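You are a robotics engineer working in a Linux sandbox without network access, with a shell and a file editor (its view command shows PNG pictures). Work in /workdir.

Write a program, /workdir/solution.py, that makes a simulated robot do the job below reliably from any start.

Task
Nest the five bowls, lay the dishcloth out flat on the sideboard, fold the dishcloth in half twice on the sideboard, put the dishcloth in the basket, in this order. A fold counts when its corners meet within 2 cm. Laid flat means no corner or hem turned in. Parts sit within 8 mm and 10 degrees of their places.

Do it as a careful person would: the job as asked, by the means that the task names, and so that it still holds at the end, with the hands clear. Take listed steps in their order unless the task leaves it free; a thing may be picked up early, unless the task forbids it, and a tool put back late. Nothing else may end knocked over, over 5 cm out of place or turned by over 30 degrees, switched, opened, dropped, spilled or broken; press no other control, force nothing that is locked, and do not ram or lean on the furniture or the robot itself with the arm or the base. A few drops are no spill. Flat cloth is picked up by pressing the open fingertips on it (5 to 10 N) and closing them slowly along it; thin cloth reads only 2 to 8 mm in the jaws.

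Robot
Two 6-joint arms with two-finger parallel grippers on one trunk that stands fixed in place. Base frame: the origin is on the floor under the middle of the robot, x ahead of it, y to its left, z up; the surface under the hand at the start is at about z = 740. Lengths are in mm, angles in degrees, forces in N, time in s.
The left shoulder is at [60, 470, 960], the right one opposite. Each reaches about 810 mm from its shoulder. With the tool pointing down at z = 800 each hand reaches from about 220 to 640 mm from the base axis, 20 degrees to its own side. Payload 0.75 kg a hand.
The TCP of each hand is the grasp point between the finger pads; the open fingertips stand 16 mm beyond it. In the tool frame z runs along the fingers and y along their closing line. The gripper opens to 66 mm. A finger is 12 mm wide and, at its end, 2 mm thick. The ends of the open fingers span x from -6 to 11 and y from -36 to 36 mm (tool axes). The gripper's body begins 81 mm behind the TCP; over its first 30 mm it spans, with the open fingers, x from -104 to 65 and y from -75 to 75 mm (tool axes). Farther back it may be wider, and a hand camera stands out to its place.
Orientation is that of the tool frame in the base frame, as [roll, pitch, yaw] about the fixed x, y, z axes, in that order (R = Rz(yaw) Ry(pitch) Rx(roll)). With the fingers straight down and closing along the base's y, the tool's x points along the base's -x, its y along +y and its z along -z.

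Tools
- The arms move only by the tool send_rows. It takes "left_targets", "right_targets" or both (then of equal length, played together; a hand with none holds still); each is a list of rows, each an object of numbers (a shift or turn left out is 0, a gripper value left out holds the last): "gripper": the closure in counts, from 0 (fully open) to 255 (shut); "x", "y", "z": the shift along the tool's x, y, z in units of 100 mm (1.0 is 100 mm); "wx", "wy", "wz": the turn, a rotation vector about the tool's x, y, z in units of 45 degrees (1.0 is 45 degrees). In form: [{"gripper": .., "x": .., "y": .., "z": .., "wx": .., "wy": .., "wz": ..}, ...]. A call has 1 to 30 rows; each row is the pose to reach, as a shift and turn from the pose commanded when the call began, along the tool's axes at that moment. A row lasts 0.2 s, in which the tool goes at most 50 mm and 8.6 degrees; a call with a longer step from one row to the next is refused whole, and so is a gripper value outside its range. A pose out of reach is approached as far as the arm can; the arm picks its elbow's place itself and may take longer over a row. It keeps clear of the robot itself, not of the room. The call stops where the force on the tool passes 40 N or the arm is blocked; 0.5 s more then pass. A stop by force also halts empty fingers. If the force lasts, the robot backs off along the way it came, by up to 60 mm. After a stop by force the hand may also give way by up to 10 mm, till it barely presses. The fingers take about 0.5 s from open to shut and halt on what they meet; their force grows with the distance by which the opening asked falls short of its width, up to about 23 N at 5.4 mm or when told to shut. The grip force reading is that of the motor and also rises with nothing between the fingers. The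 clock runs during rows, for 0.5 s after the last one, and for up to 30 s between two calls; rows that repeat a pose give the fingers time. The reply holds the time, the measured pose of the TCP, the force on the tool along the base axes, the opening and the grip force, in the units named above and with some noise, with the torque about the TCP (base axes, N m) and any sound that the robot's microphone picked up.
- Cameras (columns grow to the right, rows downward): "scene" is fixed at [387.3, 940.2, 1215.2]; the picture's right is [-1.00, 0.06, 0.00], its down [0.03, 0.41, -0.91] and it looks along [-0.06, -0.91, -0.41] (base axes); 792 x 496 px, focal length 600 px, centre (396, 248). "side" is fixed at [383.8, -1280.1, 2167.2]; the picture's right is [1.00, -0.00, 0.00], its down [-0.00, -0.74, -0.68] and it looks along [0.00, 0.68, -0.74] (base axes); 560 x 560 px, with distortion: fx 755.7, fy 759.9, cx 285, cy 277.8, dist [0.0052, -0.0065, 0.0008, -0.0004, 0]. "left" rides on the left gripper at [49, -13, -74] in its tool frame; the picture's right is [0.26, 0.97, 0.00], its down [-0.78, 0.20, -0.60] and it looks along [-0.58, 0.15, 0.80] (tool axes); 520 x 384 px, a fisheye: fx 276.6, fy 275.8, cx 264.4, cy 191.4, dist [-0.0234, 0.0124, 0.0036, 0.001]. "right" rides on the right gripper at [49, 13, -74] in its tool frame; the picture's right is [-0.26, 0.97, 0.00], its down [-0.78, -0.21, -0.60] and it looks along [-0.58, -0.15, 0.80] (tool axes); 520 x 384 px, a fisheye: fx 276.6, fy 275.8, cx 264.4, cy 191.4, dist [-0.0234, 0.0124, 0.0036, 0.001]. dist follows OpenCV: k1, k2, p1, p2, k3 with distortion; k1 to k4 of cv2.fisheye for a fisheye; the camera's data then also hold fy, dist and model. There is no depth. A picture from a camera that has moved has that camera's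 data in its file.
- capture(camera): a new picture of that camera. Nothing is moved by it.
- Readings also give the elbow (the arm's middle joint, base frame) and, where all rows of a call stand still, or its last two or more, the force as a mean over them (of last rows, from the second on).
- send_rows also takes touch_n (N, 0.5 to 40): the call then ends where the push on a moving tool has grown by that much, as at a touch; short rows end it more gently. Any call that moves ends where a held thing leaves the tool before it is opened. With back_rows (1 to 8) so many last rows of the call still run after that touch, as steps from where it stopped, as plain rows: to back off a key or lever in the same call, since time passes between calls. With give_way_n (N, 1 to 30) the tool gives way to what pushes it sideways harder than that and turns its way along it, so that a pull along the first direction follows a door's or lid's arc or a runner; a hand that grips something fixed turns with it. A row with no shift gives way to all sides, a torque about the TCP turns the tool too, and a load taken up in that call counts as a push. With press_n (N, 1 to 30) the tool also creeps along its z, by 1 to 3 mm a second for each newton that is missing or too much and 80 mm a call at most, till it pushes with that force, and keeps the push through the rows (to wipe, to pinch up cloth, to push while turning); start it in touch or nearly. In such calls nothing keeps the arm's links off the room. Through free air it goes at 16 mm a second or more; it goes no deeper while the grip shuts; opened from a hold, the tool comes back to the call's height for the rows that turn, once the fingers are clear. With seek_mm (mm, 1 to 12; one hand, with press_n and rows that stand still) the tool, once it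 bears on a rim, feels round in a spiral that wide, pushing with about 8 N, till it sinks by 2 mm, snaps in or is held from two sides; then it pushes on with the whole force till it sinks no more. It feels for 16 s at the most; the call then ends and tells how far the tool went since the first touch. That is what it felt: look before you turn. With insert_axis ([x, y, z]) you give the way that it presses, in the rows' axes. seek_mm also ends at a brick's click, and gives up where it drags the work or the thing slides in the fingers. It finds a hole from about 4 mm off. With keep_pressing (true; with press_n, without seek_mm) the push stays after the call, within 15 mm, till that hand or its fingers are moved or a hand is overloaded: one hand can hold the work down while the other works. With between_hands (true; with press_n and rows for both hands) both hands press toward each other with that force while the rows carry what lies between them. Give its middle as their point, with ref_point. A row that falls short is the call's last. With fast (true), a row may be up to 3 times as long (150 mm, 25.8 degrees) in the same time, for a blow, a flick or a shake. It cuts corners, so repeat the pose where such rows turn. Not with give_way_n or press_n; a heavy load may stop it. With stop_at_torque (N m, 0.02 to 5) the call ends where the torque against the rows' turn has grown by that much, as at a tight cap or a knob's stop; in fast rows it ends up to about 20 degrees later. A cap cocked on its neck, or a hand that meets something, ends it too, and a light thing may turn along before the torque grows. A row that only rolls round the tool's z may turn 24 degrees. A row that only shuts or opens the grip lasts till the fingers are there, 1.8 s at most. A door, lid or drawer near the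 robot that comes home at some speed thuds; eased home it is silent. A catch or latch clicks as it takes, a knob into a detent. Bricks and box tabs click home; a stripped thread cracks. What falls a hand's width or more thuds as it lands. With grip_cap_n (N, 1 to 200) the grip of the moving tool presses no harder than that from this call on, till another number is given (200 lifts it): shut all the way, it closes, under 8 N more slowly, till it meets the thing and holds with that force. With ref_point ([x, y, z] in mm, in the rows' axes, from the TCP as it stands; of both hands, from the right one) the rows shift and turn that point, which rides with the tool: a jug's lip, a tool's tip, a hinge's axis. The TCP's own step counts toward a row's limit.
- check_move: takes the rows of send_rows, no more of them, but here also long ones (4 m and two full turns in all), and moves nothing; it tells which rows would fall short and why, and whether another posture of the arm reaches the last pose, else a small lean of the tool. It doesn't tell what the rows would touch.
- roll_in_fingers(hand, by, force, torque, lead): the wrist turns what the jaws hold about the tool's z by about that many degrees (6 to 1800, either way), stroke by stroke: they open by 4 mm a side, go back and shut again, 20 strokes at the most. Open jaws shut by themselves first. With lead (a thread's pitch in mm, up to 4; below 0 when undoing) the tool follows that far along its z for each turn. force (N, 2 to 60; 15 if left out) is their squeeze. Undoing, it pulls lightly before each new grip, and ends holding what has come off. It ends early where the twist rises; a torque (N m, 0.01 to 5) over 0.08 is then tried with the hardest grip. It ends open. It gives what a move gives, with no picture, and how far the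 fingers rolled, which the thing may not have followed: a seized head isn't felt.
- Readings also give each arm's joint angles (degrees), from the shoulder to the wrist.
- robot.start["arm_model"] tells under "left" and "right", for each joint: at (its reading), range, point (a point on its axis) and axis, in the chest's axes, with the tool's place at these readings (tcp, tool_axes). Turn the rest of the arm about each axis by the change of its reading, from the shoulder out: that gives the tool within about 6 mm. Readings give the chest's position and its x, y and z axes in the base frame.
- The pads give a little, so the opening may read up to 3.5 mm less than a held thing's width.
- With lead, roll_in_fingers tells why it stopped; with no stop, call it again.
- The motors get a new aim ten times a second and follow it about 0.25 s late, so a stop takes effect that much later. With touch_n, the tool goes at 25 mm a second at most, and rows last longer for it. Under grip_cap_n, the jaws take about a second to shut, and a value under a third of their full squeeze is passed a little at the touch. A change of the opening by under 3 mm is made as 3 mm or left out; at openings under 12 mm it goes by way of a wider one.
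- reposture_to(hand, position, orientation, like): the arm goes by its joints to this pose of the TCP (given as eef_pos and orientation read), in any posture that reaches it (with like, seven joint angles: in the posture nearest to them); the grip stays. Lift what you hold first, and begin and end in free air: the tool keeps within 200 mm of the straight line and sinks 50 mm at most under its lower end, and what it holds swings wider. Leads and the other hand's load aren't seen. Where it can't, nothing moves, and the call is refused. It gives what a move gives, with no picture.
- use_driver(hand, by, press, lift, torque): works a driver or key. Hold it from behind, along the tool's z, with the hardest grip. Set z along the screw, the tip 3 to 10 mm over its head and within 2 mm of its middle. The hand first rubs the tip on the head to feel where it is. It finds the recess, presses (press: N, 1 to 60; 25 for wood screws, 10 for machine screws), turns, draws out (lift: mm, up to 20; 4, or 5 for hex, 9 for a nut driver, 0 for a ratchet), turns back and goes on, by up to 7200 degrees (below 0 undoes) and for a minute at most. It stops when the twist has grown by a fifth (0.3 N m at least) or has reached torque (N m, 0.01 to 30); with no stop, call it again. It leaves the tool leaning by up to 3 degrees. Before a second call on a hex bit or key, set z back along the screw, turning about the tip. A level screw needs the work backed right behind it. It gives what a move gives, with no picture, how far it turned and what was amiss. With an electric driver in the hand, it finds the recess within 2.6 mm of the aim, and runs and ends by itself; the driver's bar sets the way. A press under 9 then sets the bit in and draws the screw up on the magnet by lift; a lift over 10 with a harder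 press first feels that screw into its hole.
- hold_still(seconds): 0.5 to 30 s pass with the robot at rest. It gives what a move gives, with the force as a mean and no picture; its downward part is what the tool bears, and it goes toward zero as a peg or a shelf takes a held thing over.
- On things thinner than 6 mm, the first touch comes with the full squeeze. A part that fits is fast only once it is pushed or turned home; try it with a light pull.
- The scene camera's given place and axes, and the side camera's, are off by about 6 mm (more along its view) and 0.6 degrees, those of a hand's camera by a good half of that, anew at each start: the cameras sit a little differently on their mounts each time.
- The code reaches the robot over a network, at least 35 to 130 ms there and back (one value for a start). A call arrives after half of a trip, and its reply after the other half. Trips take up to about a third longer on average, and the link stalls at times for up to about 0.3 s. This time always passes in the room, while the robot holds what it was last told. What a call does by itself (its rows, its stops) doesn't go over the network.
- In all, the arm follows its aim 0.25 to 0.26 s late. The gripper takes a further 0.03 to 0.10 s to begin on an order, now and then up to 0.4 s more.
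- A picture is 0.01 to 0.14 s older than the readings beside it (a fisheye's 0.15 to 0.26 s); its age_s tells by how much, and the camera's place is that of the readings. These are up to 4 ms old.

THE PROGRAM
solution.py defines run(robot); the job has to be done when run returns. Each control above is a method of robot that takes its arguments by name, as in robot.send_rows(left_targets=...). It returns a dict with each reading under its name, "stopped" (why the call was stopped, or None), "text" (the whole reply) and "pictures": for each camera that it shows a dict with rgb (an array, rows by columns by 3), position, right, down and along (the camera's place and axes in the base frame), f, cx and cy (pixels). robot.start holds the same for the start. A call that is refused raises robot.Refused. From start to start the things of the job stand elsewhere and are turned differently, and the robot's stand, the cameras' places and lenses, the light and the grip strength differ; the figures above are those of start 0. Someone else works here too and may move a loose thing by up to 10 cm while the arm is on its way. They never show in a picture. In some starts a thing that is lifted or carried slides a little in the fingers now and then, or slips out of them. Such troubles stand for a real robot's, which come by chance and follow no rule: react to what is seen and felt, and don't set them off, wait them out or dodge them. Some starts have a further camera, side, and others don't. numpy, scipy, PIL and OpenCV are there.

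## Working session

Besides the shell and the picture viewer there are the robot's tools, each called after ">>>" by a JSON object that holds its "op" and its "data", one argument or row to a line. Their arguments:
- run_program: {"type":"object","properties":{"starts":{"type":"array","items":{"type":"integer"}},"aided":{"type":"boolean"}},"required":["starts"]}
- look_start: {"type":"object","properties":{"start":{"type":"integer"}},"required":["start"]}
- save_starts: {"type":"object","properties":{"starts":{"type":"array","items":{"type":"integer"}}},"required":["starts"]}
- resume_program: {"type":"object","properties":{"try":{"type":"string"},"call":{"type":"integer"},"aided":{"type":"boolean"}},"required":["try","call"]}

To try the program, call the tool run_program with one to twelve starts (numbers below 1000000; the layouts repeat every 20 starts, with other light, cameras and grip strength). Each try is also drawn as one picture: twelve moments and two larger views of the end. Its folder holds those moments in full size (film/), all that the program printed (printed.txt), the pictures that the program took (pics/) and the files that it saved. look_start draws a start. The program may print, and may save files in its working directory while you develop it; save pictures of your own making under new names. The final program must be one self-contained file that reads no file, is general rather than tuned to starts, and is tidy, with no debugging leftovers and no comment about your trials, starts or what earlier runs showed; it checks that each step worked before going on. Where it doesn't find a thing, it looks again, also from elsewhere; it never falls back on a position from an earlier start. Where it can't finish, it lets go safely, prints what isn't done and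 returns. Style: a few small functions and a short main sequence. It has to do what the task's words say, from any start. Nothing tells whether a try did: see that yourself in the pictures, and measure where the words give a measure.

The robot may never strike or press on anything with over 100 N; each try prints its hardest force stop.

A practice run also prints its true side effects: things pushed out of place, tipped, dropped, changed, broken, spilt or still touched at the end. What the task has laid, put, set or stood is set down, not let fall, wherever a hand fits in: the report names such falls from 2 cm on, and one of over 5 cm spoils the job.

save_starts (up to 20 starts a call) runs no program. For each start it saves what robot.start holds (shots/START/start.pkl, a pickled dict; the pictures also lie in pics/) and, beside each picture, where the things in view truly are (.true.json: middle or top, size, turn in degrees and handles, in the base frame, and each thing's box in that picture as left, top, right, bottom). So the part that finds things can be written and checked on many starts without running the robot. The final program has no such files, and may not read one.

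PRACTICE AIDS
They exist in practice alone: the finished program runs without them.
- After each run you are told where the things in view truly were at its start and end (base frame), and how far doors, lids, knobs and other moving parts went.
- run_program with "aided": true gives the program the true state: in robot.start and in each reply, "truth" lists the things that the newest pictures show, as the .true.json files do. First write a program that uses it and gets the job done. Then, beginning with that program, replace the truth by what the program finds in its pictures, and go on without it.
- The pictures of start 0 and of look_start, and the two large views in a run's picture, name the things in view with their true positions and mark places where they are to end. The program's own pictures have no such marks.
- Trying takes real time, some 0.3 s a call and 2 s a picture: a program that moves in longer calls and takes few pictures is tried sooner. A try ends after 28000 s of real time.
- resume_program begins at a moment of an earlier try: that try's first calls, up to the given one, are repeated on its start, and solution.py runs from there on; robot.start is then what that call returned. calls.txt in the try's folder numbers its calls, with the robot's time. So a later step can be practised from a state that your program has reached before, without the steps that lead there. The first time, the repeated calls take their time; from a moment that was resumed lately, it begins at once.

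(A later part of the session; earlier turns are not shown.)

```bash
cd /workdir && ls && ls dev src runs | head -150 && wc -l src/*.py dev/*.py && cat dev/build.sh
```

```text
__pycache__
dev
pics
runs
shots
solution.py
src
start0
v
dev:
a1.py
a10.py
a11.py
a12.py
a2.py
a3.py
a4.py
a5.py
a6.py
a7.py
a8.py
a9.py
b1.py
b2.py
build.sh
bw.py
c1.py
c2.py
c3.py
c4.py
c5.py
c6.py
c7.py
c8.py
cal.pkl
col.py
count
crop.py
e1.py
e2.py
e3.py
e4.py
e5.py
e6.py
geo.py
hook.py
k1.py
last.py
lib0.py
load.py
m1.py
m10.py
m11.py
m12.py
m13.py
m14.py
m15.py
m16.py
m17.py
m18.py
m19.py
m2.py
m20.py
m21.py
m22.py
m23.py
m24.py
m25.py
m26.py
m27.py
m28.py
m29.py
m3.py
m30.py
m31.py
m32.py
m33.py
m34.py
m35.py
m4.py
m5.py
m6.py
m7.py
m8.py
m9.py
mont.py
show.sh
t1.py
tlog.py
views.py
xp.py
xq.py
xr.py
xs.py
xt.py
xu.py

runs:
002_start0
003_start0
003_start1
003_start9
004_start0
004_start1
004_start10
004_start6
005_start0
006_start0
007_start0
008_start0
009_start0
010_start0
011_start14
011_start18
011_start5
012_start18
013_start18
014_start18
015_start18
016_start18
017_start18
018_start18
019_start18
020_start18
021_start18
022_start18
023_start18
024_start18
025_start18
026_start18
027_start18
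028_start18
029_start18
030_start18
031_start18
032_start18
033_start18
034_start18
035_start18
036_start18
037_start18
038_start18
039_start18
040_start18
041_start18
042_start18
043_start18
044_start18
045_start18
046_start18
047_start18
048_start18
049_start18
050_start18
051_start18
052_start18
053_start18
054_start18
055_start18
   290 src/1_core.py
   279 src/2_view.py
   217 src/3_bowls.py
    59 src/4_cloth_view.py
    19 dev/a1.py
    17 dev/a10.py
    20 dev/a11.py
    20 dev/a12.py
    32 dev/a2.py
    31 dev/a3.py
    10 dev/a4.py
     9 dev/a5.py
    10 dev/a6.py
    46 dev/a7.py
    19 dev/a8.py
    13 dev/a9.py
    27 dev/b1.py
    20 dev/b2.py
   110 dev/bw.py
     9 dev/c1.py
    13 dev/c2.py
     5 dev/c3.py
    10 dev/c4.py
    16 dev/c5.py
    15 dev/c6.py
    13 dev/c7.py
    14 dev/c8.py
    25 dev/col.py
     9 dev/crop.py
    21 dev/e1.py
    22 dev/e2.py
    26 dev/e3.py
    18 dev/e4.py
    11 dev/e5.py
     7 dev/e6.py
    77 dev/geo.py
    57 dev/hook.py
    13 dev/k1.py
     8 dev/last.py
    60 dev/lib0.py
     8 dev/load.py
    12 dev/m1.py
    15 dev/m10.py
    14 dev/m11.py
     5 dev/m12.py
    14 dev/m13.py
    13 dev/m14.py
     8 dev/m15.py
     8 dev/m16.py
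    18 dev/m17.py
     4 dev/m18.py
     5 dev/m19.py
     8 dev/m2.py
     5 dev/m20.py
     7 dev/m21.py
     8 dev/m22.py
    10 dev/m23.py
    10 dev/m24.py
     7 dev/m25.py
     8 dev/m26.py
    10 dev/m27.py
     4 dev/m28.py
     7 dev/m29.py
    24 dev/m3.py
     5 dev/m30.py
     8 dev/m31.py
     5 dev/m32.py
     5 dev/m33.py
     6 dev/m34.py
     6 dev/m35.py
    20 dev/m4.py
     7 dev/m5.py
    16 dev/m6.py
    26 dev/m7.py
     5 dev/m8.py
    14 dev/m9.py
    13 dev/mont.py
     4 dev/t1.py
     8 dev/tlog.py
    28 dev/views.py
   166 dev/xp.py
   170 dev/xq.py
   217 dev/xr.py
    40 dev/xs.py
   143 dev/xt.py
    78 dev/xu.py
  2919 total
#!/bin/sh
cd /workdir; cat src/[1-8]_*.py dev/hook.py dev/xp.py dev/xq.py dev/xr.py dev/xs.py dev/xt.py dev/xu.py dev/$1 > solution.py; python3 -m py_compile solution.py; date
```

```bash
cd /workdir && cat src/1_core.py
```

```text
"""Nest five bowls, spread a dishcloth, fold it in half twice and lay it in the basket.

Lengths are in mm and angles in degrees, in the robot's base frame. The arms' readings are
off by several degrees, so they are first calibrated against what the hand cameras see.
"""
import cv2
import numpy as np
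from scipy.spatial.transform import Rotation

TOP = 740.0                                   # height of the sideboard's top
UP = np.array([0.0, 0.0, 1.0])
OPEN = 66.0                                   # widest opening of the fingers
TIP = np.array([3.5, 0.0, 16.0])              # middle of the fingertips, tool frame
HAND = np.array([(x, side * y, z) for side in (-1, 1) for x, y, z in [   # the hand's outermost points
    (-106, 24, -92), (-106, 24, -140), (-37, 75, -65), (37, 75, -65), (-37, 75, -105), (37, 75, -105),
    (67, 28, -70), (-32, 55, -45), (32, 55, -45), (-40, 40, -210), (40, 40, -210)]], float)


class Unfinished(Exception):
    """A step of the job could not be done."""


# ---------------------------------------------------------------- geometry

def unit(v):
    return v / np.maximum(np.linalg.norm(v, axis=-1, keepdims=True), 1e-9)


def turn(vector):
    return Rotation.from_rotvec(vector, degrees=True).as_matrix()


def turn_vector(matrix):
    return Rotation.from_matrix(matrix).as_rotvec(degrees=True)


def level(heading):
    return np.array([np.cos(np.radians(heading)), np.sin(np.radians(heading)), 0.0])


def at(xy, height=0.0):
    """The point so high over the sideboard."""
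    return np.array([xy[0], xy[1], TOP + height])


def pointing(yaw=0.0, lean=0.0, heading=0.0):
    """Tool axes: fingers down, turned by yaw, their tips then swung by lean toward heading."""
    return turn(lean * level(heading - 90)) @ turn(yaw * UP) @ np.diag([-1.0, 1.0, -1.0])


def fit(misses, expected, spread, scales, start=None):
    """Parameters that make the misses (pixels) small, outliers aside, and stay near the expected.

    One Gauss-Newton step is made for each scale, the size of miss that still counts in full."""
    x = np.array(expected if start is None else start, float)
    stiffness = (3.0 / np.asarray(spread, float)) ** 2
    for scale in scales:
        here = misses(x)
        slopes = np.array([misses(x + step) - here for step in np.eye(len(x)) * 0.02]) / 0.02
        weighted = slopes / (1 + (here / scale) ** 2)
        x -= np.linalg.solve(weighted @ slopes.T + np.diag(stiffness),
                             weighted @ here + stiffness * (x - expected))
    return x


# ---------------------------------------------------------------- arms

class Arm:
    """One arm. Poses are (fingertip point, tool axes), corrected by the calibration."""
    JOINTS = [0, 1, 3, 4, 5, 6]
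    FRICTION = np.array([0.12, 0.95, 0.35, 0.12, 0.17, 0.12])     # each joint's dead band
    GIVE = np.array([0.33, 0.36, 0.2, 0.5, 0.15, 0.8])            # its yield, degrees per N m

    def __init__(self, name, start):
        model = start["arm_model"][name]
        chest, axes = np.array(start["chest position"]), np.array(start["chest axes"])
        self.name, self.side = name, 1 if name == "left" else -1
        self.zero, self.range = (np.array(model[key])[self.JOINTS] for key in ("at", "range"))
        self.points = chest + np.array(model["point"])[self.JOINTS] @ axes
        self.axes = unit(np.array(model["axis"])[self.JOINTS] @ axes)
        self.tool = (chest + model["tcp"] @ axes,
                     Rotation.from_matrix((model["tool_axes"] @ axes).T).as_matrix())
        self.offset = np.zeros(6)             # true joint angles less their readings
        self.read(start)
        self.rebase()
        tcp, axes, _ = self.chain(self.joints)
        picture = start["pictures"][name]
        lens = np.array([picture[key] for key in ("right", "down", "along")]).T
        self.mount = ((picture["position"] - tcp) @ axes,
                      Rotation.from_matrix(axes.T @ lens).as_matrix())

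    def chain(self, joints):
        """TCP, tool axes and Jacobian at these joint angles."""
        spin, shift, points, axes = np.eye(3), np.zeros(3), [], []
        turns = turn(self.axes * (joints - self.zero)[:, None])
        for step, point, axis in zip(turns, self.points, self.axes):
            points.append(spin @ point + shift)
            axes.append(spin @ axis)
            shift, spin = shift + spin @ (point - step @ point), spin @ step
        tcp, axes = spin @ self.tool[0] + shift, np.array(axes)
        jacobian = np.vstack([np.radians(np.cross(axes, tcp - points)).T, 3 * axes.T])
        return tcp, spin @ self.tool[1], jacobian

    def solve(self, tcp, axes, joints):
        """Joint angles near the given ones for a pose of the TCP, or None."""
        for _ in range(30):
            here, now, jacobian = self.chain(joints)
            miss = np.r_[tcp - here, 3 * turn_vector(axes @ now.T)]
            if np.linalg.norm(miss) < 0.03:
                return joints
            step = np.linalg.solve(jacobian.T @ jacobian + 0.01 * np.eye(6), jacobian.T @ miss)
            joints = joints + step / max(1.0, abs(step).max() / 25)
        return None

    def joints_for(self, pose, near):
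        """Readings at which the fingertips truly have this pose, or None."""
        joints = self.solve(pose[0] - pose[1] @ TIP, pose[1], near + self.offset)
        return None if joints is None else joints - self.offset

    def pose_at(self, joints):
        tcp, axes, _ = self.chain(joints + self.offset)
        return tcp + axes @ TIP, axes

    def posture(self, pose):
        """Readings for a pose with the elbow up and the wrist not wound round, or None."""
        reach = pose[0] - self.points[0]
        bearing = -self.side * np.degrees(np.arctan2(reach[1], reach[0]))
        yaw = np.degrees(np.arctan2(-pose[1][0, 1], pose[1][1, 1]))
        joints = self.joints_for(pose, np.array([bearing, 30, 80, 0, 65, bearing + self.side * yaw]))
        return None if joints is None else (joints + 180) % 360 - 180

    def ease(self, pose):
        """Degrees to spare in a pose before a joint limit, a stretched elbow or a straight wrist."""
        joints = self.posture(pose)
        if joints is None:
            return -90.0
        limits = np.r_[joints - self.range[:, 0], self.range[:, 1] - joints].min()
        return min(limits - 3, joints[2] - 28, joints[4] - 12)

    def read(self, reply):
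        axes = Rotation.from_euler("xyz", reply[self.name + "_orientation"], degrees=True)
        joints = np.array(reply[self.name + "_joint angles"])[self.JOINTS]
        exact = self.solve(np.array(reply[self.name + "_eef_pos"]), axes.as_matrix(), joints)
        self.joints = joints if exact is None else exact
        self.width = reply[self.name + "_width"]
        self.force = np.array(reply[self.name + "_force"])
        shoulder = self.chain(self.joints)[2][:, 1]
        torque = np.degrees(shoulder[:3]) @ self.force + 1000 * shoulder[3:] / 3 @ reply[self.name + "_moment"]
        self.load = torque / np.degrees(shoulder[2])      # upward force, as the shoulder feels it

    def rebase(self):
        """Take the present readings as the command, as the robot does after a stop."""
        self.aim = self.command = self.joints
        self.lead = np.zeros(6)               # slack taken up in the way each joint last moved
        self.sag = np.zeros(6)                # what the command needs beyond the aim

    @property
    def pose(self):
        return self.pose_at(self.joints)

    @property
    def goal(self):
        return self.pose_at(self.aim)

    def commands_along(self, poses, press):
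        """Joint commands that lead through the poses, bearing down with a force, slack taken up."""
        aim, lead, commands = self.aim, self.lead, []
        for pose in poses:
            joints = self.joints_for(pose, aim)
            if joints is None:
                raise Unfinished(f"the {self.name} hand cannot reach {pose[0].round()}")
            aim, lead = joints, np.clip(lead + 5 * (joints - aim), -self.FRICTION, self.FRICTION)
            torque = -press * np.degrees(self.chain(aim)[2][2]) / 1000 if press else 0.0
            commands.append(aim + lead + self.sag + self.GIVE * torque)
        return commands, aim, lead

    def row(self, base, command):
        """The row that takes the arm from one joint command to another."""
        (tcp0, axes0, _), (tcp, axes, _) = self.chain(base), self.chain(command)
        return np.r_[(tcp - tcp0) @ axes0 / 100, turn_vector(axes0.T @ axes) / 45]


def between(start, end, share):
    return (start[0] + share * (end[0] - start[0]),
            turn(share * turn_vector(end[1] @ start[1].T)) @ start[1])


def shifted(pose, shift):
    return pose[0] + shift, pose[1]


class Body:
    """Both arms, the link to the robot and what is known of the sideboard."""

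    def __init__(self, robot):
        self.robot = robot
        self.left, self.right = Arm("left", robot.start), Arm("right", robot.start)
        self.arms = (self.left, self.right)
        self.front = self.wall = None         # x of the top's front and back edges

    def send(self, commands, grip=None, **options):
        """Play joint commands {arm: [...]}, with openings per row; False if the robot stopped."""
        trail = {arm: [arm.command] for arm in commands}
        widths = []
        for index in range(len(next(iter(commands.values())))):
            steps = [arm.row(trail[arm][-1], commands[arm][index]) for arm in commands]
            parts = int(max(max(np.linalg.norm(s[:3]) / 0.46, np.linalg.norm(s[3:]) / 0.18)
                            for s in steps)) + 1
            for arm in commands:
                trail[arm] += list(np.linspace(trail[arm][-1], commands[arm][index], parts + 1)[1:])
            widths += [None if grip is None else grip[index]] * parts
        for first in range(0, len(widths), 30):
            targets = {}
            for arm in commands:
                rows = []
                for command, width in zip(trail[arm][first + 1:first + 31], widths[first:]):
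                    row = arm.row(trail[arm][first], command).tolist()
                    rows.append(dict(zip(("x", "y", "z", "wx", "wy", "wz"), row)))
                    if width is not None:
                        rows[-1]["gripper"] = float(255 * (1 - width / OPEN))
                targets[arm.name + "_targets"] = rows
                arm.command = command
            reply = self.robot.send_rows(**targets, **options)
            for arm in self.arms:
                arm.read(reply)
            if reply["stopped"] or "out of reach" in reply["text"]:
                for arm in commands:
                    arm.rebase()
                return False
        return True

    def move(self, routes, speed=180.0, width=None, rest=1, press=0.0):
        """Take arms through their poses {arm: [...]} in step; False if the robot stopped."""
        trails = {arm: [arm.goal] for arm in routes}
        for index in range(len(next(iter(routes.values())))):
            legs = [(trails[arm][-1], routes[arm][index]) for arm in routes]
            rows = int(max(max(np.linalg.norm(b[0] - a[0]) / (0.2 * speed),
                               np.linalg.norm(turn_vector(b[1] @ a[1].T)) / 7) for a, b in legs)) + 1
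            for arm, (start, end) in zip(routes, legs):
                trails[arm] += [between(start, end, k / rows) for k in range(1, rows + 1)]
        plans = {arm: arm.commands_along(trail[1:] + trail[-1:] * rest, press)
                 for arm, trail in trails.items()}
        commands = {arm: plan[0] for arm, plan in plans.items()}
        for arm, plan in plans.items():
            arm.aim, arm.lead = plan[1:]
        count = len(next(iter(commands.values())))
        return self.send(commands, None if width is None else [width] * count)

    def go(self, routes, tolerance=None, **how):
        """Move through free air and, with a tolerance, correct until the readings are within it."""
        if not self.move(routes, **how):
            raise Unfinished("an arm met something on its way")
        for _ in range(5 if tolerance else 0):
            off = [arm for arm in routes if np.linalg.norm(arm.pose[0] - arm.goal[0]) > tolerance]
            if not off:
                break
            for arm in off:
                miss = arm.aim - arm.joints
                arm.lead = np.where(abs(miss) > 0.1, np.sign(miss) * arm.FRICTION, arm.lead)
                arm.sag = np.clip(arm.sag + miss * (abs(miss) > 0.1), -2, 2)
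            self.send({arm: [arm.aim + arm.lead + arm.sag] * 2 for arm in off})

    def fingers(self, arms, width, rows=1):
        """Bring the fingers to an opening, over so many rows."""
        widths = np.linspace(max(arm.width for arm in arms), width, rows + 1)[1:]
        return self.send({arm: [arm.command] * rows for arm in arms}, list(widths))

    def room(self, pose):
        """How far the hand stays from the wall and from the robot's stand."""
        depth = pose[0][0] + (HAND - TIP) @ pose[1][0]
        return min(self.wall - depth.max(), depth.min() - self.front + 50)

    def park_pose(self, arm):
        return at((340, 400 * arm.side), 210), pointing()

    def begin(self, arm):
        """Go to the rest pose by an absolute move, so that the command is known from here on."""
        tip, axes = self.park_pose(arm)
        angles = Rotation.from_matrix(axes).as_euler("xyz", degrees=True)
        reply = self.robot.reposture_to(hand=arm.name, position=(tip - axes @ TIP).tolist(),
                                        orientation=angles.tolist())
        arm.read(reply)
        arm.rebase()
        arm.aim = arm.command = arm.joints_for((tip, axes), arm.joints)

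    def look(self, arm):
        picture = self.robot.capture(camera=arm.name)["pictures"][arm.name]
        return View(picture, arm)
```

```bash
cd /workdir && cat src/2_view.py
```

```text
# ---------------------------------------------------------------- pictures

FINGER_CORNER = np.array([9.0, 33.0, 15.0])   # an open finger's corner nearest to the camera
FINGER_HULL = np.array([[10, -1, 16], [-2, -1, 16], [10, 3, 16], [23, 18, -40], [30, 22, -50],
                        [30, -1, -50], [-17, -1, -55], [-12, 0, -80], [10, 30, -75]], float)


class View:
    """A hand camera's picture, with the arm's state when it was taken."""

    def __init__(self, picture, arm):
        self.arm, self.joints, self.width = arm, arm.joints, arm.width
        self.rgb = cv2.GaussianBlur(picture["rgb"].astype(np.float32), (0, 0), 0.7)
        hue, self.saturation, self.value = cv2.split(cv2.cvtColor(self.rgb, cv2.COLOR_RGB2HSV))
        self.hue = np.where(hue > 300, hue - 360, hue)
        self.focal = np.array([picture["f"], picture["fy"]])
        self.centre = np.array([picture["cx"], picture["cy"]])
        self.bend = np.r_[np.array(picture["dist"])[::-1], 1.0]
        self.place()

    def place(self):
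        """Work out the camera's pose from the arm's present calibration."""
        tcp, axes, _ = self.arm.chain(self.joints + self.arm.offset)
        self.tool = tcp, axes
        self.eye, self.axes = tcp + axes @ self.arm.mount[0], axes @ self.arm.mount[1]

    def pixels(self, points):
        local = (points - self.eye) @ self.axes
        angle = np.arctan2(np.linalg.norm(local[..., :2], axis=-1), local[..., 2])[..., None]
        return unit(local[..., :2]) * angle * np.polyval(self.bend, angle ** 2) * self.focal + self.centre

    def sights(self, pixels):
        """Directions of the pixels in the camera's own axes."""
        plane = (pixels - self.centre) / self.focal
        angle = bent = np.linalg.norm(plane, axis=-1, keepdims=True)
        for _ in range(4):
            angle = bent / np.polyval(self.bend, angle ** 2)
        return np.concatenate([unit(plane) * np.sin(angle), np.cos(angle)], axis=-1)

    def on_level(self, pixels, height=0.0):
        rays = self.sights(pixels) @ self.axes.T
        return self.eye + rays * (TOP + height - self.eye[2]) / np.minimum(rays[..., 2:], -1e-3)

    def tool_pixels(self, points):
        return self.pixels(self.tool[0] + points @ self.tool[1].T)

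    def hidden(self):
        """Mask of the picture's border and of what the fingers cover."""
        mask = np.ones(self.value.shape, np.uint8)
        mask[2:-2, 2:-2] = self.value[2:-2, 2:-2] < 12
        share = np.linspace(0, 1, 12)[:, None, None, None]
        for side in (-1, 1):
            hull = (FINGER_HULL + [0, self.width / 2, 0]) * [1, side, 1]
            lines = (hull[:, None] * share + hull * (1 - share)).reshape(-1, 3)
            cv2.fillConvexPoly(mask, cv2.convexHull(self.tool_pixels(lines).astype(np.int32)), 1)
        return grow(mask, 3)

    def coloured(self, low, high, least, most=1.0):
        """Mask of a range of hue and saturation."""
        return ((self.hue >= low) & (self.hue <= high) & (self.saturation >= least)
                & (self.saturation <= most) & (self.value > 20))

    def outline(self, contour, barred):
        """Sub-pixel sights along a contour, off the barred mask, weighted by the edge's sharpness."""
        along = np.roll(contour, -4, 0) - np.roll(contour, 4, 0)
        keep = ~barred[contour[:, 1], contour[:, 0]] & (np.arange(len(contour)) % 3 == 0)
        points, across = contour[keep], unit(along[keep, ::-1] * [-1.0, 1.0])
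        if len(points) < 8:
            return np.zeros((0, 3)), np.zeros(0)
        steps = np.arange(-3, 3.1, 0.25)
        profile = sample(self.rgb, points[:, None] + across[:, None] * steps[:, None])
        slope = np.linalg.norm(profile[:, 4:] - profile[:, :-4], axis=2)
        peak = np.maximum(slope - 0.85 * slope.max(1, keepdims=True), 0) + 1e-9
        shift = peak @ steps[2:-2] / peak.sum(1)
        return self.sights(points + across * shift[:, None]), np.clip(slope.max(1) / 15, 0.1, 1)


def sample(image, pixels):
    pixels = pixels.astype(np.float32)
    return cv2.remap(image, pixels[..., 0], pixels[..., 1], cv2.INTER_LINEAR)


def disc(radius):
    return cv2.getStructuringElement(cv2.MORPH_ELLIPSE, (2 * radius + 1,) * 2)


def grow(mask, radius):
    return cv2.dilate(mask.astype(np.uint8), disc(radius)) > 0


def shrink(mask, radius):
    return cv2.erode(mask.astype(np.uint8), disc(radius)) > 0


def contours(mask, least_area):
    """Outer contours of a mask, the largest first."""
    found, _ = cv2.findContours(mask.astype(np.uint8), cv2.RETR_EXTERNAL, cv2.CHAIN_APPROX_NONE)
    found = sorted(found, key=cv2.contourArea, reverse=True)
    return [contour[:, 0] for contour in found if cv2.contourArea(contour) >= least_area]


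# ---------------------------------------------------------------- seeing the bowls

class Bowl:
    """A bowl of the set: a cone's frustum of known size and colour, and where its foot is."""

    def __init__(self, name, rim, height, foot, colour):
        self.name, self.rim, self.height, self.colour = name, rim, height, colour
        self.flare = (rim - foot) / height
        self.place = None

    def blob(self, view, within):
        """Contour of the largest patch of its colour near its place (anywhere, if that is unknown)."""
        mask = shrink(grow(view.coloured(*self.colour), 1), 1)
        best, best_size = None, 0.0
        for contour in contours(mask, 120):
            middle = view.on_level(contour.mean(0), 0.7 * self.height)
            if self.place is not None and np.linalg.norm((middle - self.place)[:2]) > within:
                continue
            filled = cv2.fillPoly(np.zeros(mask.shape, np.uint8), [contour], 1)
            size = (cv2.distanceTransform(filled, cv2.DIST_L2, 3).max()
                    * np.linalg.norm(middle - view.eye) / view.focal[0])
            if best_size < size < 1.6 * self.rim and size > (0.25 if within < 99 else 0.62) * self.rim:
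                best, best_size = contour, size
        return best

    def barred(self, view, bowls):
        """Mask of where the fingers or a bowl that stands elsewhere may cut its outline."""
        mask = view.hidden()
        for other in bowls:
            if other is not self and np.linalg.norm((other.place - self.place)[:2]) > 25:
                mask |= grow(shrink(view.coloured(*other.colour), 2), 4)
        return mask

    def sightings(self, view, bowls, within):
        """Sights along its outline, and their weights."""
        contour = self.blob(view, within)
        if contour is None:
            return np.zeros((0, 3)), np.zeros(0)
        return view.outline(contour, self.barred(view, bowls))

    def misses(self, view, sights, foot, axes=np.eye(3)):
        """By how many pixels the sights pass outside its silhouette, with its foot there."""
        eye, rays = (view.eye - foot) @ axes, sights @ view.axes.T @ axes
        drift = rays[:, :2] / np.minimum(rays[:, 2:], -0.02)
        start, pace = eye[:2] - drift * eye[2], np.linalg.norm(drift, axis=1) + 1e-9
        along = (start * drift).sum(1) / pace
        aside = np.sqrt(np.maximum((start ** 2).sum(1) - along ** 2, 0))
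        ratio = np.minimum(self.flare / pace, 0.9999)
        height = np.clip((aside * ratio / np.sqrt(1 - ratio ** 2) - along) / pace, 0, self.height)
        point = start + drift * height[:, None]
        gap = np.linalg.norm(point, axis=1) - self.rim + self.flare * (self.height - height)
        distance = np.hypot(np.linalg.norm(point - eye[:2], axis=1), eye[2] - height)
        return gap / np.hypot(1, (unit(point) * drift).sum(1)) / distance * view.focal[0]


def bowl_set():
    """The five bowls, the largest first."""
    return [Bowl("blue", 55.7, 50.3, 46.2, (196, 240, 0.30)),
            Bowl("green", 47.7, 46.4, 37.8, (76, 160, 0.30)),
            Bowl("yellow", 40.2, 42.5, 30.8, (34, 64, 0.68)),
            Bowl("orange", 32.2, 38.6, 22.9, (14, 31, 0.72)),
            Bowl("red", 24.4, 34.8, 14.8, (-14, 12, 0.63))]


# ---------------------------------------------------------------- calibration

SURVEY = {  # fingertip place, yaw, lean and its heading: varied enough to tell the joints apart
    "right": [((380, -280, 960), 0, 0, 0), ((430, -90, 950), 90, 40, 90), ((380, 30, 975), 60, 25, 80),
              ((335, 20, 970), 20, 38, 80), ((370, 70, 895), 45, 35, 70), ((420, 90, 870), 90, 35, 70),
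              ((370, -60, 885), 90, 0, 0), ((430, -30, 850), 0, 20, 0)],
    "left": [((365, 120, 900), -30, 22, -70), ((435, 150, 900), 60, 25, 90), ((405, 170, 925), 20, 22, 90),
             ((470, 260, 935), 0, -15, 0), ((435, 325, 875), -70, 20, -90), ((385, 255, 865), 0, 20, 0),
             ((400, 200, 865), -90, 0, 0), ((370, 250, 980), 0, 0, 0)]}
WOOD = (16, 44, 0.27, 0.68)


def finger_corners(views):
    """Pixels of the two open fingers' corners: the dark shapes that stay put in all the views."""
    steady = np.percentile([view.value for view in views], 75, axis=0).astype(np.float32)
    corners = []
    for side in (-1, 1):
        corner = FINGER_CORNER * [1, side, 1]
        expected, beyond = views[0].tool_pixels(np.array([corner, corner + [1.2, -0.6 * side, 0.6]]))
        left, top = expected.astype(int) - 40
        window = cv2.resize(steady[top:top + 100, left:left + 80], None, fx=4, fy=4)
        split, _ = cv2.threshold(window.astype(np.uint8), 0, 1, cv2.THRESH_OTSU)
        split = (np.median(window[window <= split]) + np.percentile(window[window > split], 15)) / 2
        contour = contours(window < split, 0)[0]
        ahead = contour @ unit(beyond - expected)
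        corners.append((contour[ahead > ahead.max() - 2].mean(0) - 1.5) / 4 + (left, top))
    return np.array(corners)


def board_sightings(view, bowls):
    """Sights along the outline of the bare wood."""
    barred = view.hidden()
    for bowl in bowls:
        barred |= grow(shrink(view.coloured(*bowl.colour), 1), 6)
    found = [view.outline(contour, barred)[0] for contour in contours(shrink(grow(
        view.coloured(*WOOD), 1), 1), 1500)]
    sights = np.vstack(found + [np.zeros((0, 3))])
    rays = sights @ view.axes.T
    points = view.eye + rays * (TOP - view.eye[2]) / np.minimum(rays[:, 2:], -1e-3)
    near = (np.linalg.norm(points - view.eye, axis=1) < 550) & (abs(points[:, 1]) < 420)
    return sights[near], points[near, 0]


def commonest(values, low, high):
    marks = np.arange(low, high)
    return float(marks[np.argmax([(abs(values - mark) < 3).sum() for mark in marks])])


def adjust(body, bowls, views, nominal, corners, state, within, scales):
    """Fit joint offsets, camera mounts, the bowls' places and the top's edges to all the views."""
    def apply(x):
        for arm, part in zip(body.arms, (x[:12], x[12:24])):
            arm.offset = part[:6]
            arm.mount = (nominal[arm][0] + part[6:9], nominal[arm][1] @ turn(part[9:]))
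        for bowl, xy in zip(bowls, x[24:34].reshape(5, 2)):
            bowl.place = at(xy)
        body.front, body.wall = x[34:]
        for view in views:
            view.place()

    def residuals(x):
        apply(x)
        parts = []
        for arm in body.arms:
            view = next(view for view in views if view.arm is arm)
            miss = view.tool_pixels(FINGER_CORNER * [[1, -1, 1], [1, 1, 1]]) - corners[arm]
            parts += [miss.ravel() / 2] * 60
        parts += [bowl.misses(view, sights, bowl.place) * weight for view, bowl, sights, weight in rims]
        for view, edge, sights in edges:
            normal = unit(np.cross([0, 1, 0], at((x[34 + edge], 0)) - view.eye))
            parts.append(0.6 * view.focal[0] * sights @ view.axes.T @ normal)
        return np.concatenate(parts)

    apply(state)
    rims = [(view, bowl, *bowl.sightings(view, bowls, within)) for view in views for bowl in bowls]
    wood = [(view, *board_sightings(view, bowls)) for view in views]
    depths = np.concatenate([xs for _, _, xs in wood])
    state = np.r_[state[:34], commonest(depths, 200, 320), commonest(depths, 580, 700)]
    edges = [(view, edge, sights[abs(xs - state[34 + edge]) < within / 4])
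             for view, sights, xs in wood for edge in (0, 1) if within < 60]
    spread = np.r_[np.tile([3, 2, 2, 6, 3, 5, 5, 5, 5, 0.35, 0.35, 0.35], 2), np.full(12, 40.0)]
    state = fit(residuals, np.r_[np.zeros(24), state[24:]], spread, scales, state)
    apply(state)
    return state


def calibrate(body, bowls, views):
    nominal = {arm: arm.mount for arm in body.arms}
    corners = {arm: finger_corners([view for view in views if view.arm is arm]) for arm in body.arms}
    places = []
    for bowl in bowls:
        blobs = [(view, bowl.blob(view, np.inf)) for view in views]
        seen = [view.on_level(blob.mean(0), 0.7 * bowl.height) for view, blob in blobs if blob is not None]
        if len(seen) < 2:
            raise Unfinished(f"the {bowl.name} bowl was not found")
        places += list(np.median(seen, axis=0)[:2])
    state = np.r_[np.zeros(24), places, 0, 0]
    for within, scales in ((90, np.geomspace(30, 3, 8)), (50, (3, 2, 1.5, 1)), (30, [0.7] * 6)):
        state = adjust(body, bowls, views, nominal, corners, state, within, scales)


def survey(body):
    """Pictures of the sideboard from both hands in varied postures."""
    views = []
    for arm in (body.right, body.left):
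        for place, *angles in SURVEY[arm.name]:
            body.go({arm: [(np.array(place, float), pointing(*angles))]}, rest=2, width=OPEN)
            arm.sag = arm.sag + 0.3 * (arm.aim - arm.joints)
            views.append(body.look(arm))
        if arm is body.right:
            body.go({arm: [body.park_pose(arm)]})
    return views
```

```bash
cd /workdir && cat src/3_bowls.py src/4_cloth_view.py
```

```text
# ---------------------------------------------------------------- nesting the bowls

BITE = 11.0                                   # how far the fingertips go down a bowl's wall
CARRY = 62.0                                  # height of a carried bowl's foot: over all the rims
NARROWING = np.geomspace(12, 0.8, 10)


def find_bowl(view, bowl, bowls, within=130):
    """Update the bowl's place from a view; False if it does not show there, standing upright."""
    sights, weights = bowl.sightings(view, bowls, within)
    if len(sights) < 18:
        return False
    height = bowl.place[2] - TOP
    middle = view.on_level(bowl.blob(view, within).mean(0), height + 0.7 * bowl.height)
    best, best_count = None, 0
    for start in (bowl.place, middle):
        xy = fit(lambda xy: bowl.misses(view, sights, at(xy, height)) * weights,
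                 start[:2], (60, 60), NARROWING)
        count = (abs(bowl.misses(view, sights, at(xy, height))) < 2.5).sum()
        if count > best_count:
            best, best_count = xy, count
    span = bowl.rim / np.linalg.norm(middle - view.eye) * view.focal[0]
    if best_count < max(0.45 * len(sights), 0.4 * span):
        return False
    bowl.place = at(best, height)
    return True


def overlook(body, arm, point, distance=230):
    """A view of a point from as nearly straight above as the arm allows."""
    sight = np.array([-0.33, 0.08 * arm.side, 0.94])
    bearing = np.degrees(np.arctan2(*(point - arm.points[0])[1::-1]))
    for lean, heading in ((-16, 0), (-8, 0), (0, 0), (10, bearing), (20, bearing), (30, bearing)):
        axes = pointing(0, lean, heading)
        pose = point - axes @ (distance * sight + arm.mount[0] - TIP), axes
        if arm.ease(pose) > 8 and body.room(pose) > 15:
            break
    travel(body, arm, pose, rest=2, width=OPEN)
    return body.look(arm)


def travel(body, arm, pose, clearance=75.0, **how):
    """Go to a pose by a way on which the fingertips keep a height over the sideboard."""
    start, end = [(at(p, max(p[2] - TOP, clearance)), axes) for p, axes in (arm.goal, pose)]
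    route = [start] if start[0][2] > arm.goal[0][2] + 1 else []
    joints = arm.posture(pose)
    if joints is not None and abs(joints - arm.aim)[5] > 80:
        for share in (1 / 3, 2 / 3):
            route.append((between(start, end, share)[0], arm.pose_at(arm.aim + share * (joints - arm.aim))[1]))
    route += [end] if end[0][2] > pose[0][2] + 1 else []
    body.go({arm: route + [pose]}, **how)


def search_bowl(body, arm, bowl, bowls):
    """Look for a bowl from over its last place, then from over other parts of the sideboard."""
    for point in (bowl.place, at((400, 330)), at((520, 300)), at((480, 150)), at((360, 150))):
        view = overlook(body, arm, point + 25 * UP, 270)
        for other in bowls:
            if other is not bowl and other.place[2] == TOP:
                find_bowl(view, other, bowls)
        if find_bowl(view, bowl, bowls, 250):
            return
    raise Unfinished(f"the {bowl.name} bowl was not found standing upright")


def rim_grip(bowl, foot, bearing, flip, lean):
    """Pose of the fingers astride the bowl's wall, on the side that the bearing names."""
    out = level(bearing)
    down, across = -unit(UP + bowl.flare * out), flip * unit(out - bowl.flare * UP)
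    axes = np.column_stack([np.cross(across, down), across, down]) @ turn([0, lean, 0])
    return foot + UP * (bowl.height - BITE) + out * (bowl.rim - 1.3 - bowl.flare * BITE), axes


def plan_grip(body, arm, bowl, host, standing):
    """Choose (bearing, flip, lean) to take a bowl and the bearing at which to set it in its host."""
    def cost(foot, bearing, flip, lean):
        pose = rim_grip(bowl, foot, bearing, flip, lean)
        facing = np.degrees(np.arccos(np.clip(-unit(pose[1][:2, 0])[0], -1, 1)))
        if body.room(pose) < 8 or facing > 125:
            return np.inf
        ease = min(arm.ease(pose), arm.ease(shifted(pose, CARRY * UP)))
        return (np.inf if ease < 0 else max(0, 25 - ease) + max(0, 30 - body.room(pose))
                + 0.2 * abs(lean) + 0.02 * facing)

    def crowding(bearing):
        finger = bowl.place + level(bearing) * (bowl.rim + 12)
        gap = min(np.linalg.norm((other.place - finger)[:2]) - other.rim for other in standing)
        return 3 * max(0, 22 - gap)

    plans = []
    for flip in (-1, 1):
        for lean in (0, -12, 12, -24, 24):
            picks = {b: cost(bowl.place, b, flip, lean) + crowding(b) for b in range(0, 360, 15)}
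            puts = {b: cost(host.place, b, flip, lean) for b in range(0, 360, 15)}
            for pick in picks:
                for put in puts:
                    swing = abs((put - pick + 180) % 360 - 180)
                    if swing <= 90:
                        plans.append((picks[pick] + puts[put] + 0.05 * swing, pick, flip, lean, put))
    if not np.isfinite(min(plans)[0]):
        raise Unfinished(f"the {bowl.name} bowl is out of reach")
    return min(plans)[1:]


def held_pose(view, bowl, bowls, grip):
    """Foot and axes of a held bowl as seen from the fingertips, or None if it is not in them."""
    tip, axes = view.tool[0] + view.tool[1] @ TIP, view.tool[1]
    gripped = rim_grip(bowl, np.zeros(3), *grip)

    def hanging(x):
        spin = turn(x[3:]) @ gripped[1].T
        return x[:3] - spin @ gripped[0], spin

    def misses(x):
        foot, spin = hanging(x)
        return bowl.misses(view, sights, tip + axes @ foot, axes @ spin)

    contour = contours(shrink(grow(view.coloured(*bowl.colour), 1), 1), 1500)
    if not contour:
        return None
    sights, weights = view.outline(np.vstack(contour[:2]), bowl.barred(view, bowls))
    if len(sights) < 15:
        return None
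    x = fit(lambda x: misses(x) * weights, np.zeros(6), (1, 0.4, 2, 1.5, 6, 1.5), 2 * NARROWING)
    trace("held", bowl.name, x.round(1), len(sights), (abs(misses(x)) < 3).mean().round(2))
    if (abs(misses(x)) < 3).mean() < 0.35 or x[2] > BITE + 4:
        return None
    return hanging(x)


def pick_bowl(body, arm, bowl, bowls, host):
    """Take a bowl by its rim and lift it; the grip and the bearing planned for setting it down."""
    standing = [other for other in bowls if other is not bowl]
    for _ in range(5):
        planned = bowl.place
        *grip, put = plan_grip(body, arm, bowl, host, standing)
        lift = UP * (68 + BITE - bowl.height)
        travel(body, arm, shifted(rim_grip(bowl, planned, *grip), lift), width=OPEN, tolerance=2.5, rest=2)
        if not find_bowl(body.look(arm), bowl, bowls):
            search_bowl(body, arm, bowl, bowls)
        elif np.linalg.norm(bowl.place - planned) < 12:
            break
    else:
        raise Unfinished(f"the {bowl.name} bowl could not be lined up")
    trace("pick", bowl.name, bowl.place.round(1), (bowl.place - planned).round(1), grip, put)
    pose = rim_grip(bowl, bowl.place, *grip)
    body.fingers([arm], 22)
    body.go({arm: [shifted(pose, 22 * unit(UP + bowl.flare * level(grip[0]))), pose]}, speed=70, tolerance=1.2)
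    trace("at", (arm.pose[0] - pose[0]).round(1), arm.force)
    body.fingers([arm], 0, rows=4)
    body.go({arm: [shifted(pose, CARRY * UP)]}, speed=90, rest=2)
    return grip, put


def nest_one(body, arm, bowl, bowls, host):
    """Carry a bowl over its host and lower it in; False if it left the fingers on the way."""
    grip, put = pick_bowl(body, arm, bowl, bowls, host)
    base = bowls[0]
    seat = base.height - bowl.height
    if held_pose(body.look(arm), bowl, bowls, grip) is None:
        return False
    body.go({arm: [rim_grip(bowl, at(host.place, CARRY), put, *grip[1:])]}, speed=130, tolerance=2, rest=2)
    view = body.look(arm)
    held = held_pose(view, bowl, bowls, grip)
    if held is None:
        return False
    before = base.place
    if find_bowl(view, base, bowls):
        trace("base", (base.place - before).round(1))
        base.place = before
    tilt = np.cross(arm.goal[1] @ held[1][:, 2], UP)
    axes = turn(unit(tilt) * np.degrees(np.arcsin(np.linalg.norm(tilt)))) @ arm.goal[1]

    def pose(height):
        return at((host.place + base.place) / 2, height) - axes @ held[0], axes

    body.go({arm: [pose(CARRY), pose(seat + 22)]}, speed=80, tolerance=1.2)
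    body.go({arm: [pose(seat + 5)]}, speed=40)
    trace("put", (arm.pose[0] - arm.goal[0]).round(1), arm.force, arm.width)
    body.go({arm: [shifted(arm.goal, -2 * level(put))]}, width=8, rest=3)
    body.go({arm: [shifted(arm.goal, 25 * unit(UP + bowl.flare * level(put)))]}, speed=60, rest=0)
    bowl.place = at(host.place, seat)
    return True


def nest_bowls(body, bowls):
    arm = body.left
    for host, bowl in zip(bowls, bowls[1:]):
        for _ in range(4):
            if nest_one(body, arm, bowl, bowls, host):
                view = overlook(body, arm, at(host.place, 50), 190)
                for each in bowls[:bowls.index(bowl) + 1]:
                    trace("nested", each.name, find_bowl(view, each, bowls), each.place.round(1))
                break
            body.fingers([arm], OPEN)
            search_bowl(body, arm, bowl, bowls)
        else:
            raise Unfinished(f"the {bowl.name} bowl could not be nested")



def slide_nest(body, bowls, y):
    """Push the nest along the sideboard to y, cradled between the open fingertips."""
    arm, base = body.left, bowls[0]

    def cradle(foot_y, height):
        return at((base.place[0], foot_y - 44), height), pointing(90, 24, 90)

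    travel(body, arm, cradle(base.place[1] - 22, 75), width=OPEN)
    body.go({arm: [cradle(base.place[1] - 16, 18)]}, speed=70, tolerance=2)
    body.look(arm)
    body.go({arm: [cradle(y, 18)]}, speed=40, rest=2)
    trace(arm.force, (arm.pose[0] - arm.goal[0]).round(1))
    body.look(arm)
    body.go({arm: [cradle(y - 20, 22), cradle(y - 25, 80)]}, speed=70)
    for bowl in bowls:
        bowl.place = np.array([base.place[0], y, bowl.place[2]])
# ---------------------------------------------------------------- seeing the cloth

CHECK = 20.0                                  # side of the cloth's checks; it creases along their borders


def nearest_border(view, point, heading):
    """The border between checks that passes a point most closely, across a heading; None if unclear."""
    along, aside = np.meshgrid(np.arange(-40, 40.0), np.arange(-14, 15.0, 2))
    hidden = view.hidden().astype(np.float32)
    redness = np.log((view.rgb[..., 0] + 5) / (view.rgb[..., 1] + 5))
    best = 0.0
    for slant in np.arange(-0.3, 0.31, 0.06):
        pixels = view.pixels(point + (along + slant * aside)[..., None] * level(heading)
                             + aside[..., None] * level(heading + 90))
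        weight = (1 - sample(hidden, pixels)) * np.cos(along * np.pi / 82)
        values = sample(redness, pixels)
        values -= (values * weight).sum(1, keepdims=True) / (weight.sum(1, keepdims=True) + 1e-6)
        wave = (values * weight * np.exp(1j * np.pi * along / CHECK)).sum()
        clarity = abs(wave) / np.sqrt((values ** 2 * weight).sum() * weight.sum() + 1e-6)
        if clarity > best:
            best, offset = clarity, (np.angle(wave) / np.pi * CHECK) % CHECK - CHECK / 2
    return point + offset * level(heading) if best > 0.4 else None


class Plan:
    """A view laid out on a level just over the sideboard, a pixel to the mm, and the cloth in it."""
    LOW, SIZE = np.array([200, -500]), (450, 940)

    def __init__(self, view, body, nest, height=3.0):
        self.view, self.height = view, height
        xy = np.moveaxis(np.indices(self.SIZE), 0, -1) + self.LOW
        pixels = view.pixels(np.dstack([xy, np.full(self.SIZE, TOP + height)]))
        self.seen = sample((~view.hidden()).astype(np.float32), pixels) > 0.9
        logs = np.log(sample(view.rgb, pixels) + 4)
        self.redness, warmth = logs[..., 0] - logs[..., 1], logs[..., 1] - logs[..., 2]
        board = (self.seen & (xy[..., 0] > body.front + 3) & (xy[..., 0] < body.wall - 3)
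                 & (np.linalg.norm(xy - nest[:2], axis=-1) > 60))
        checks = shrink(board & (self.redness - warmth > 0.36), 2)
        self.cloth = np.zeros(self.SIZE, bool)
        if checks.sum() > 500:
            cool = board & (warmth < np.median(warmth[checks]) + 0.14)
            near = cv2.distanceTransform((~checks).astype(np.uint8), cv2.DIST_L2, 3) < 42
            _, labels = cv2.connectedComponents(grow(shrink(cool & near, 2), 2).astype(np.uint8))
            self.cloth = labels == np.bincount(labels[checks], minlength=2)[1:].argmax() + 1
        self.points = np.argwhere(self.cloth) + self.LOW

    def probe(self, image, points):
        return sample(image.astype(np.float32), (points[..., :2] - self.LOW)[..., ::-1])

    def edge(self, point, heading):
        """Where the cloth ends on the way from a point of it toward a heading."""
        along, aside = np.meshgrid(np.arange(0, 220.0), np.arange(-12, 13.0, 3))
        band = point + along[..., None] * level(heading) + aside[..., None] * level(heading + 90)
        return point + np.median(self.probe(self.cloth, band).sum(1)) * level(heading)

    def corner(self, heading):
        """The cloth's outermost point toward a heading."""
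        reach = self.points @ level(heading)[:2]
        return at(self.points[reach > reach.max() - 2].mean(0) + 2 * level(heading)[:2], self.height)
```

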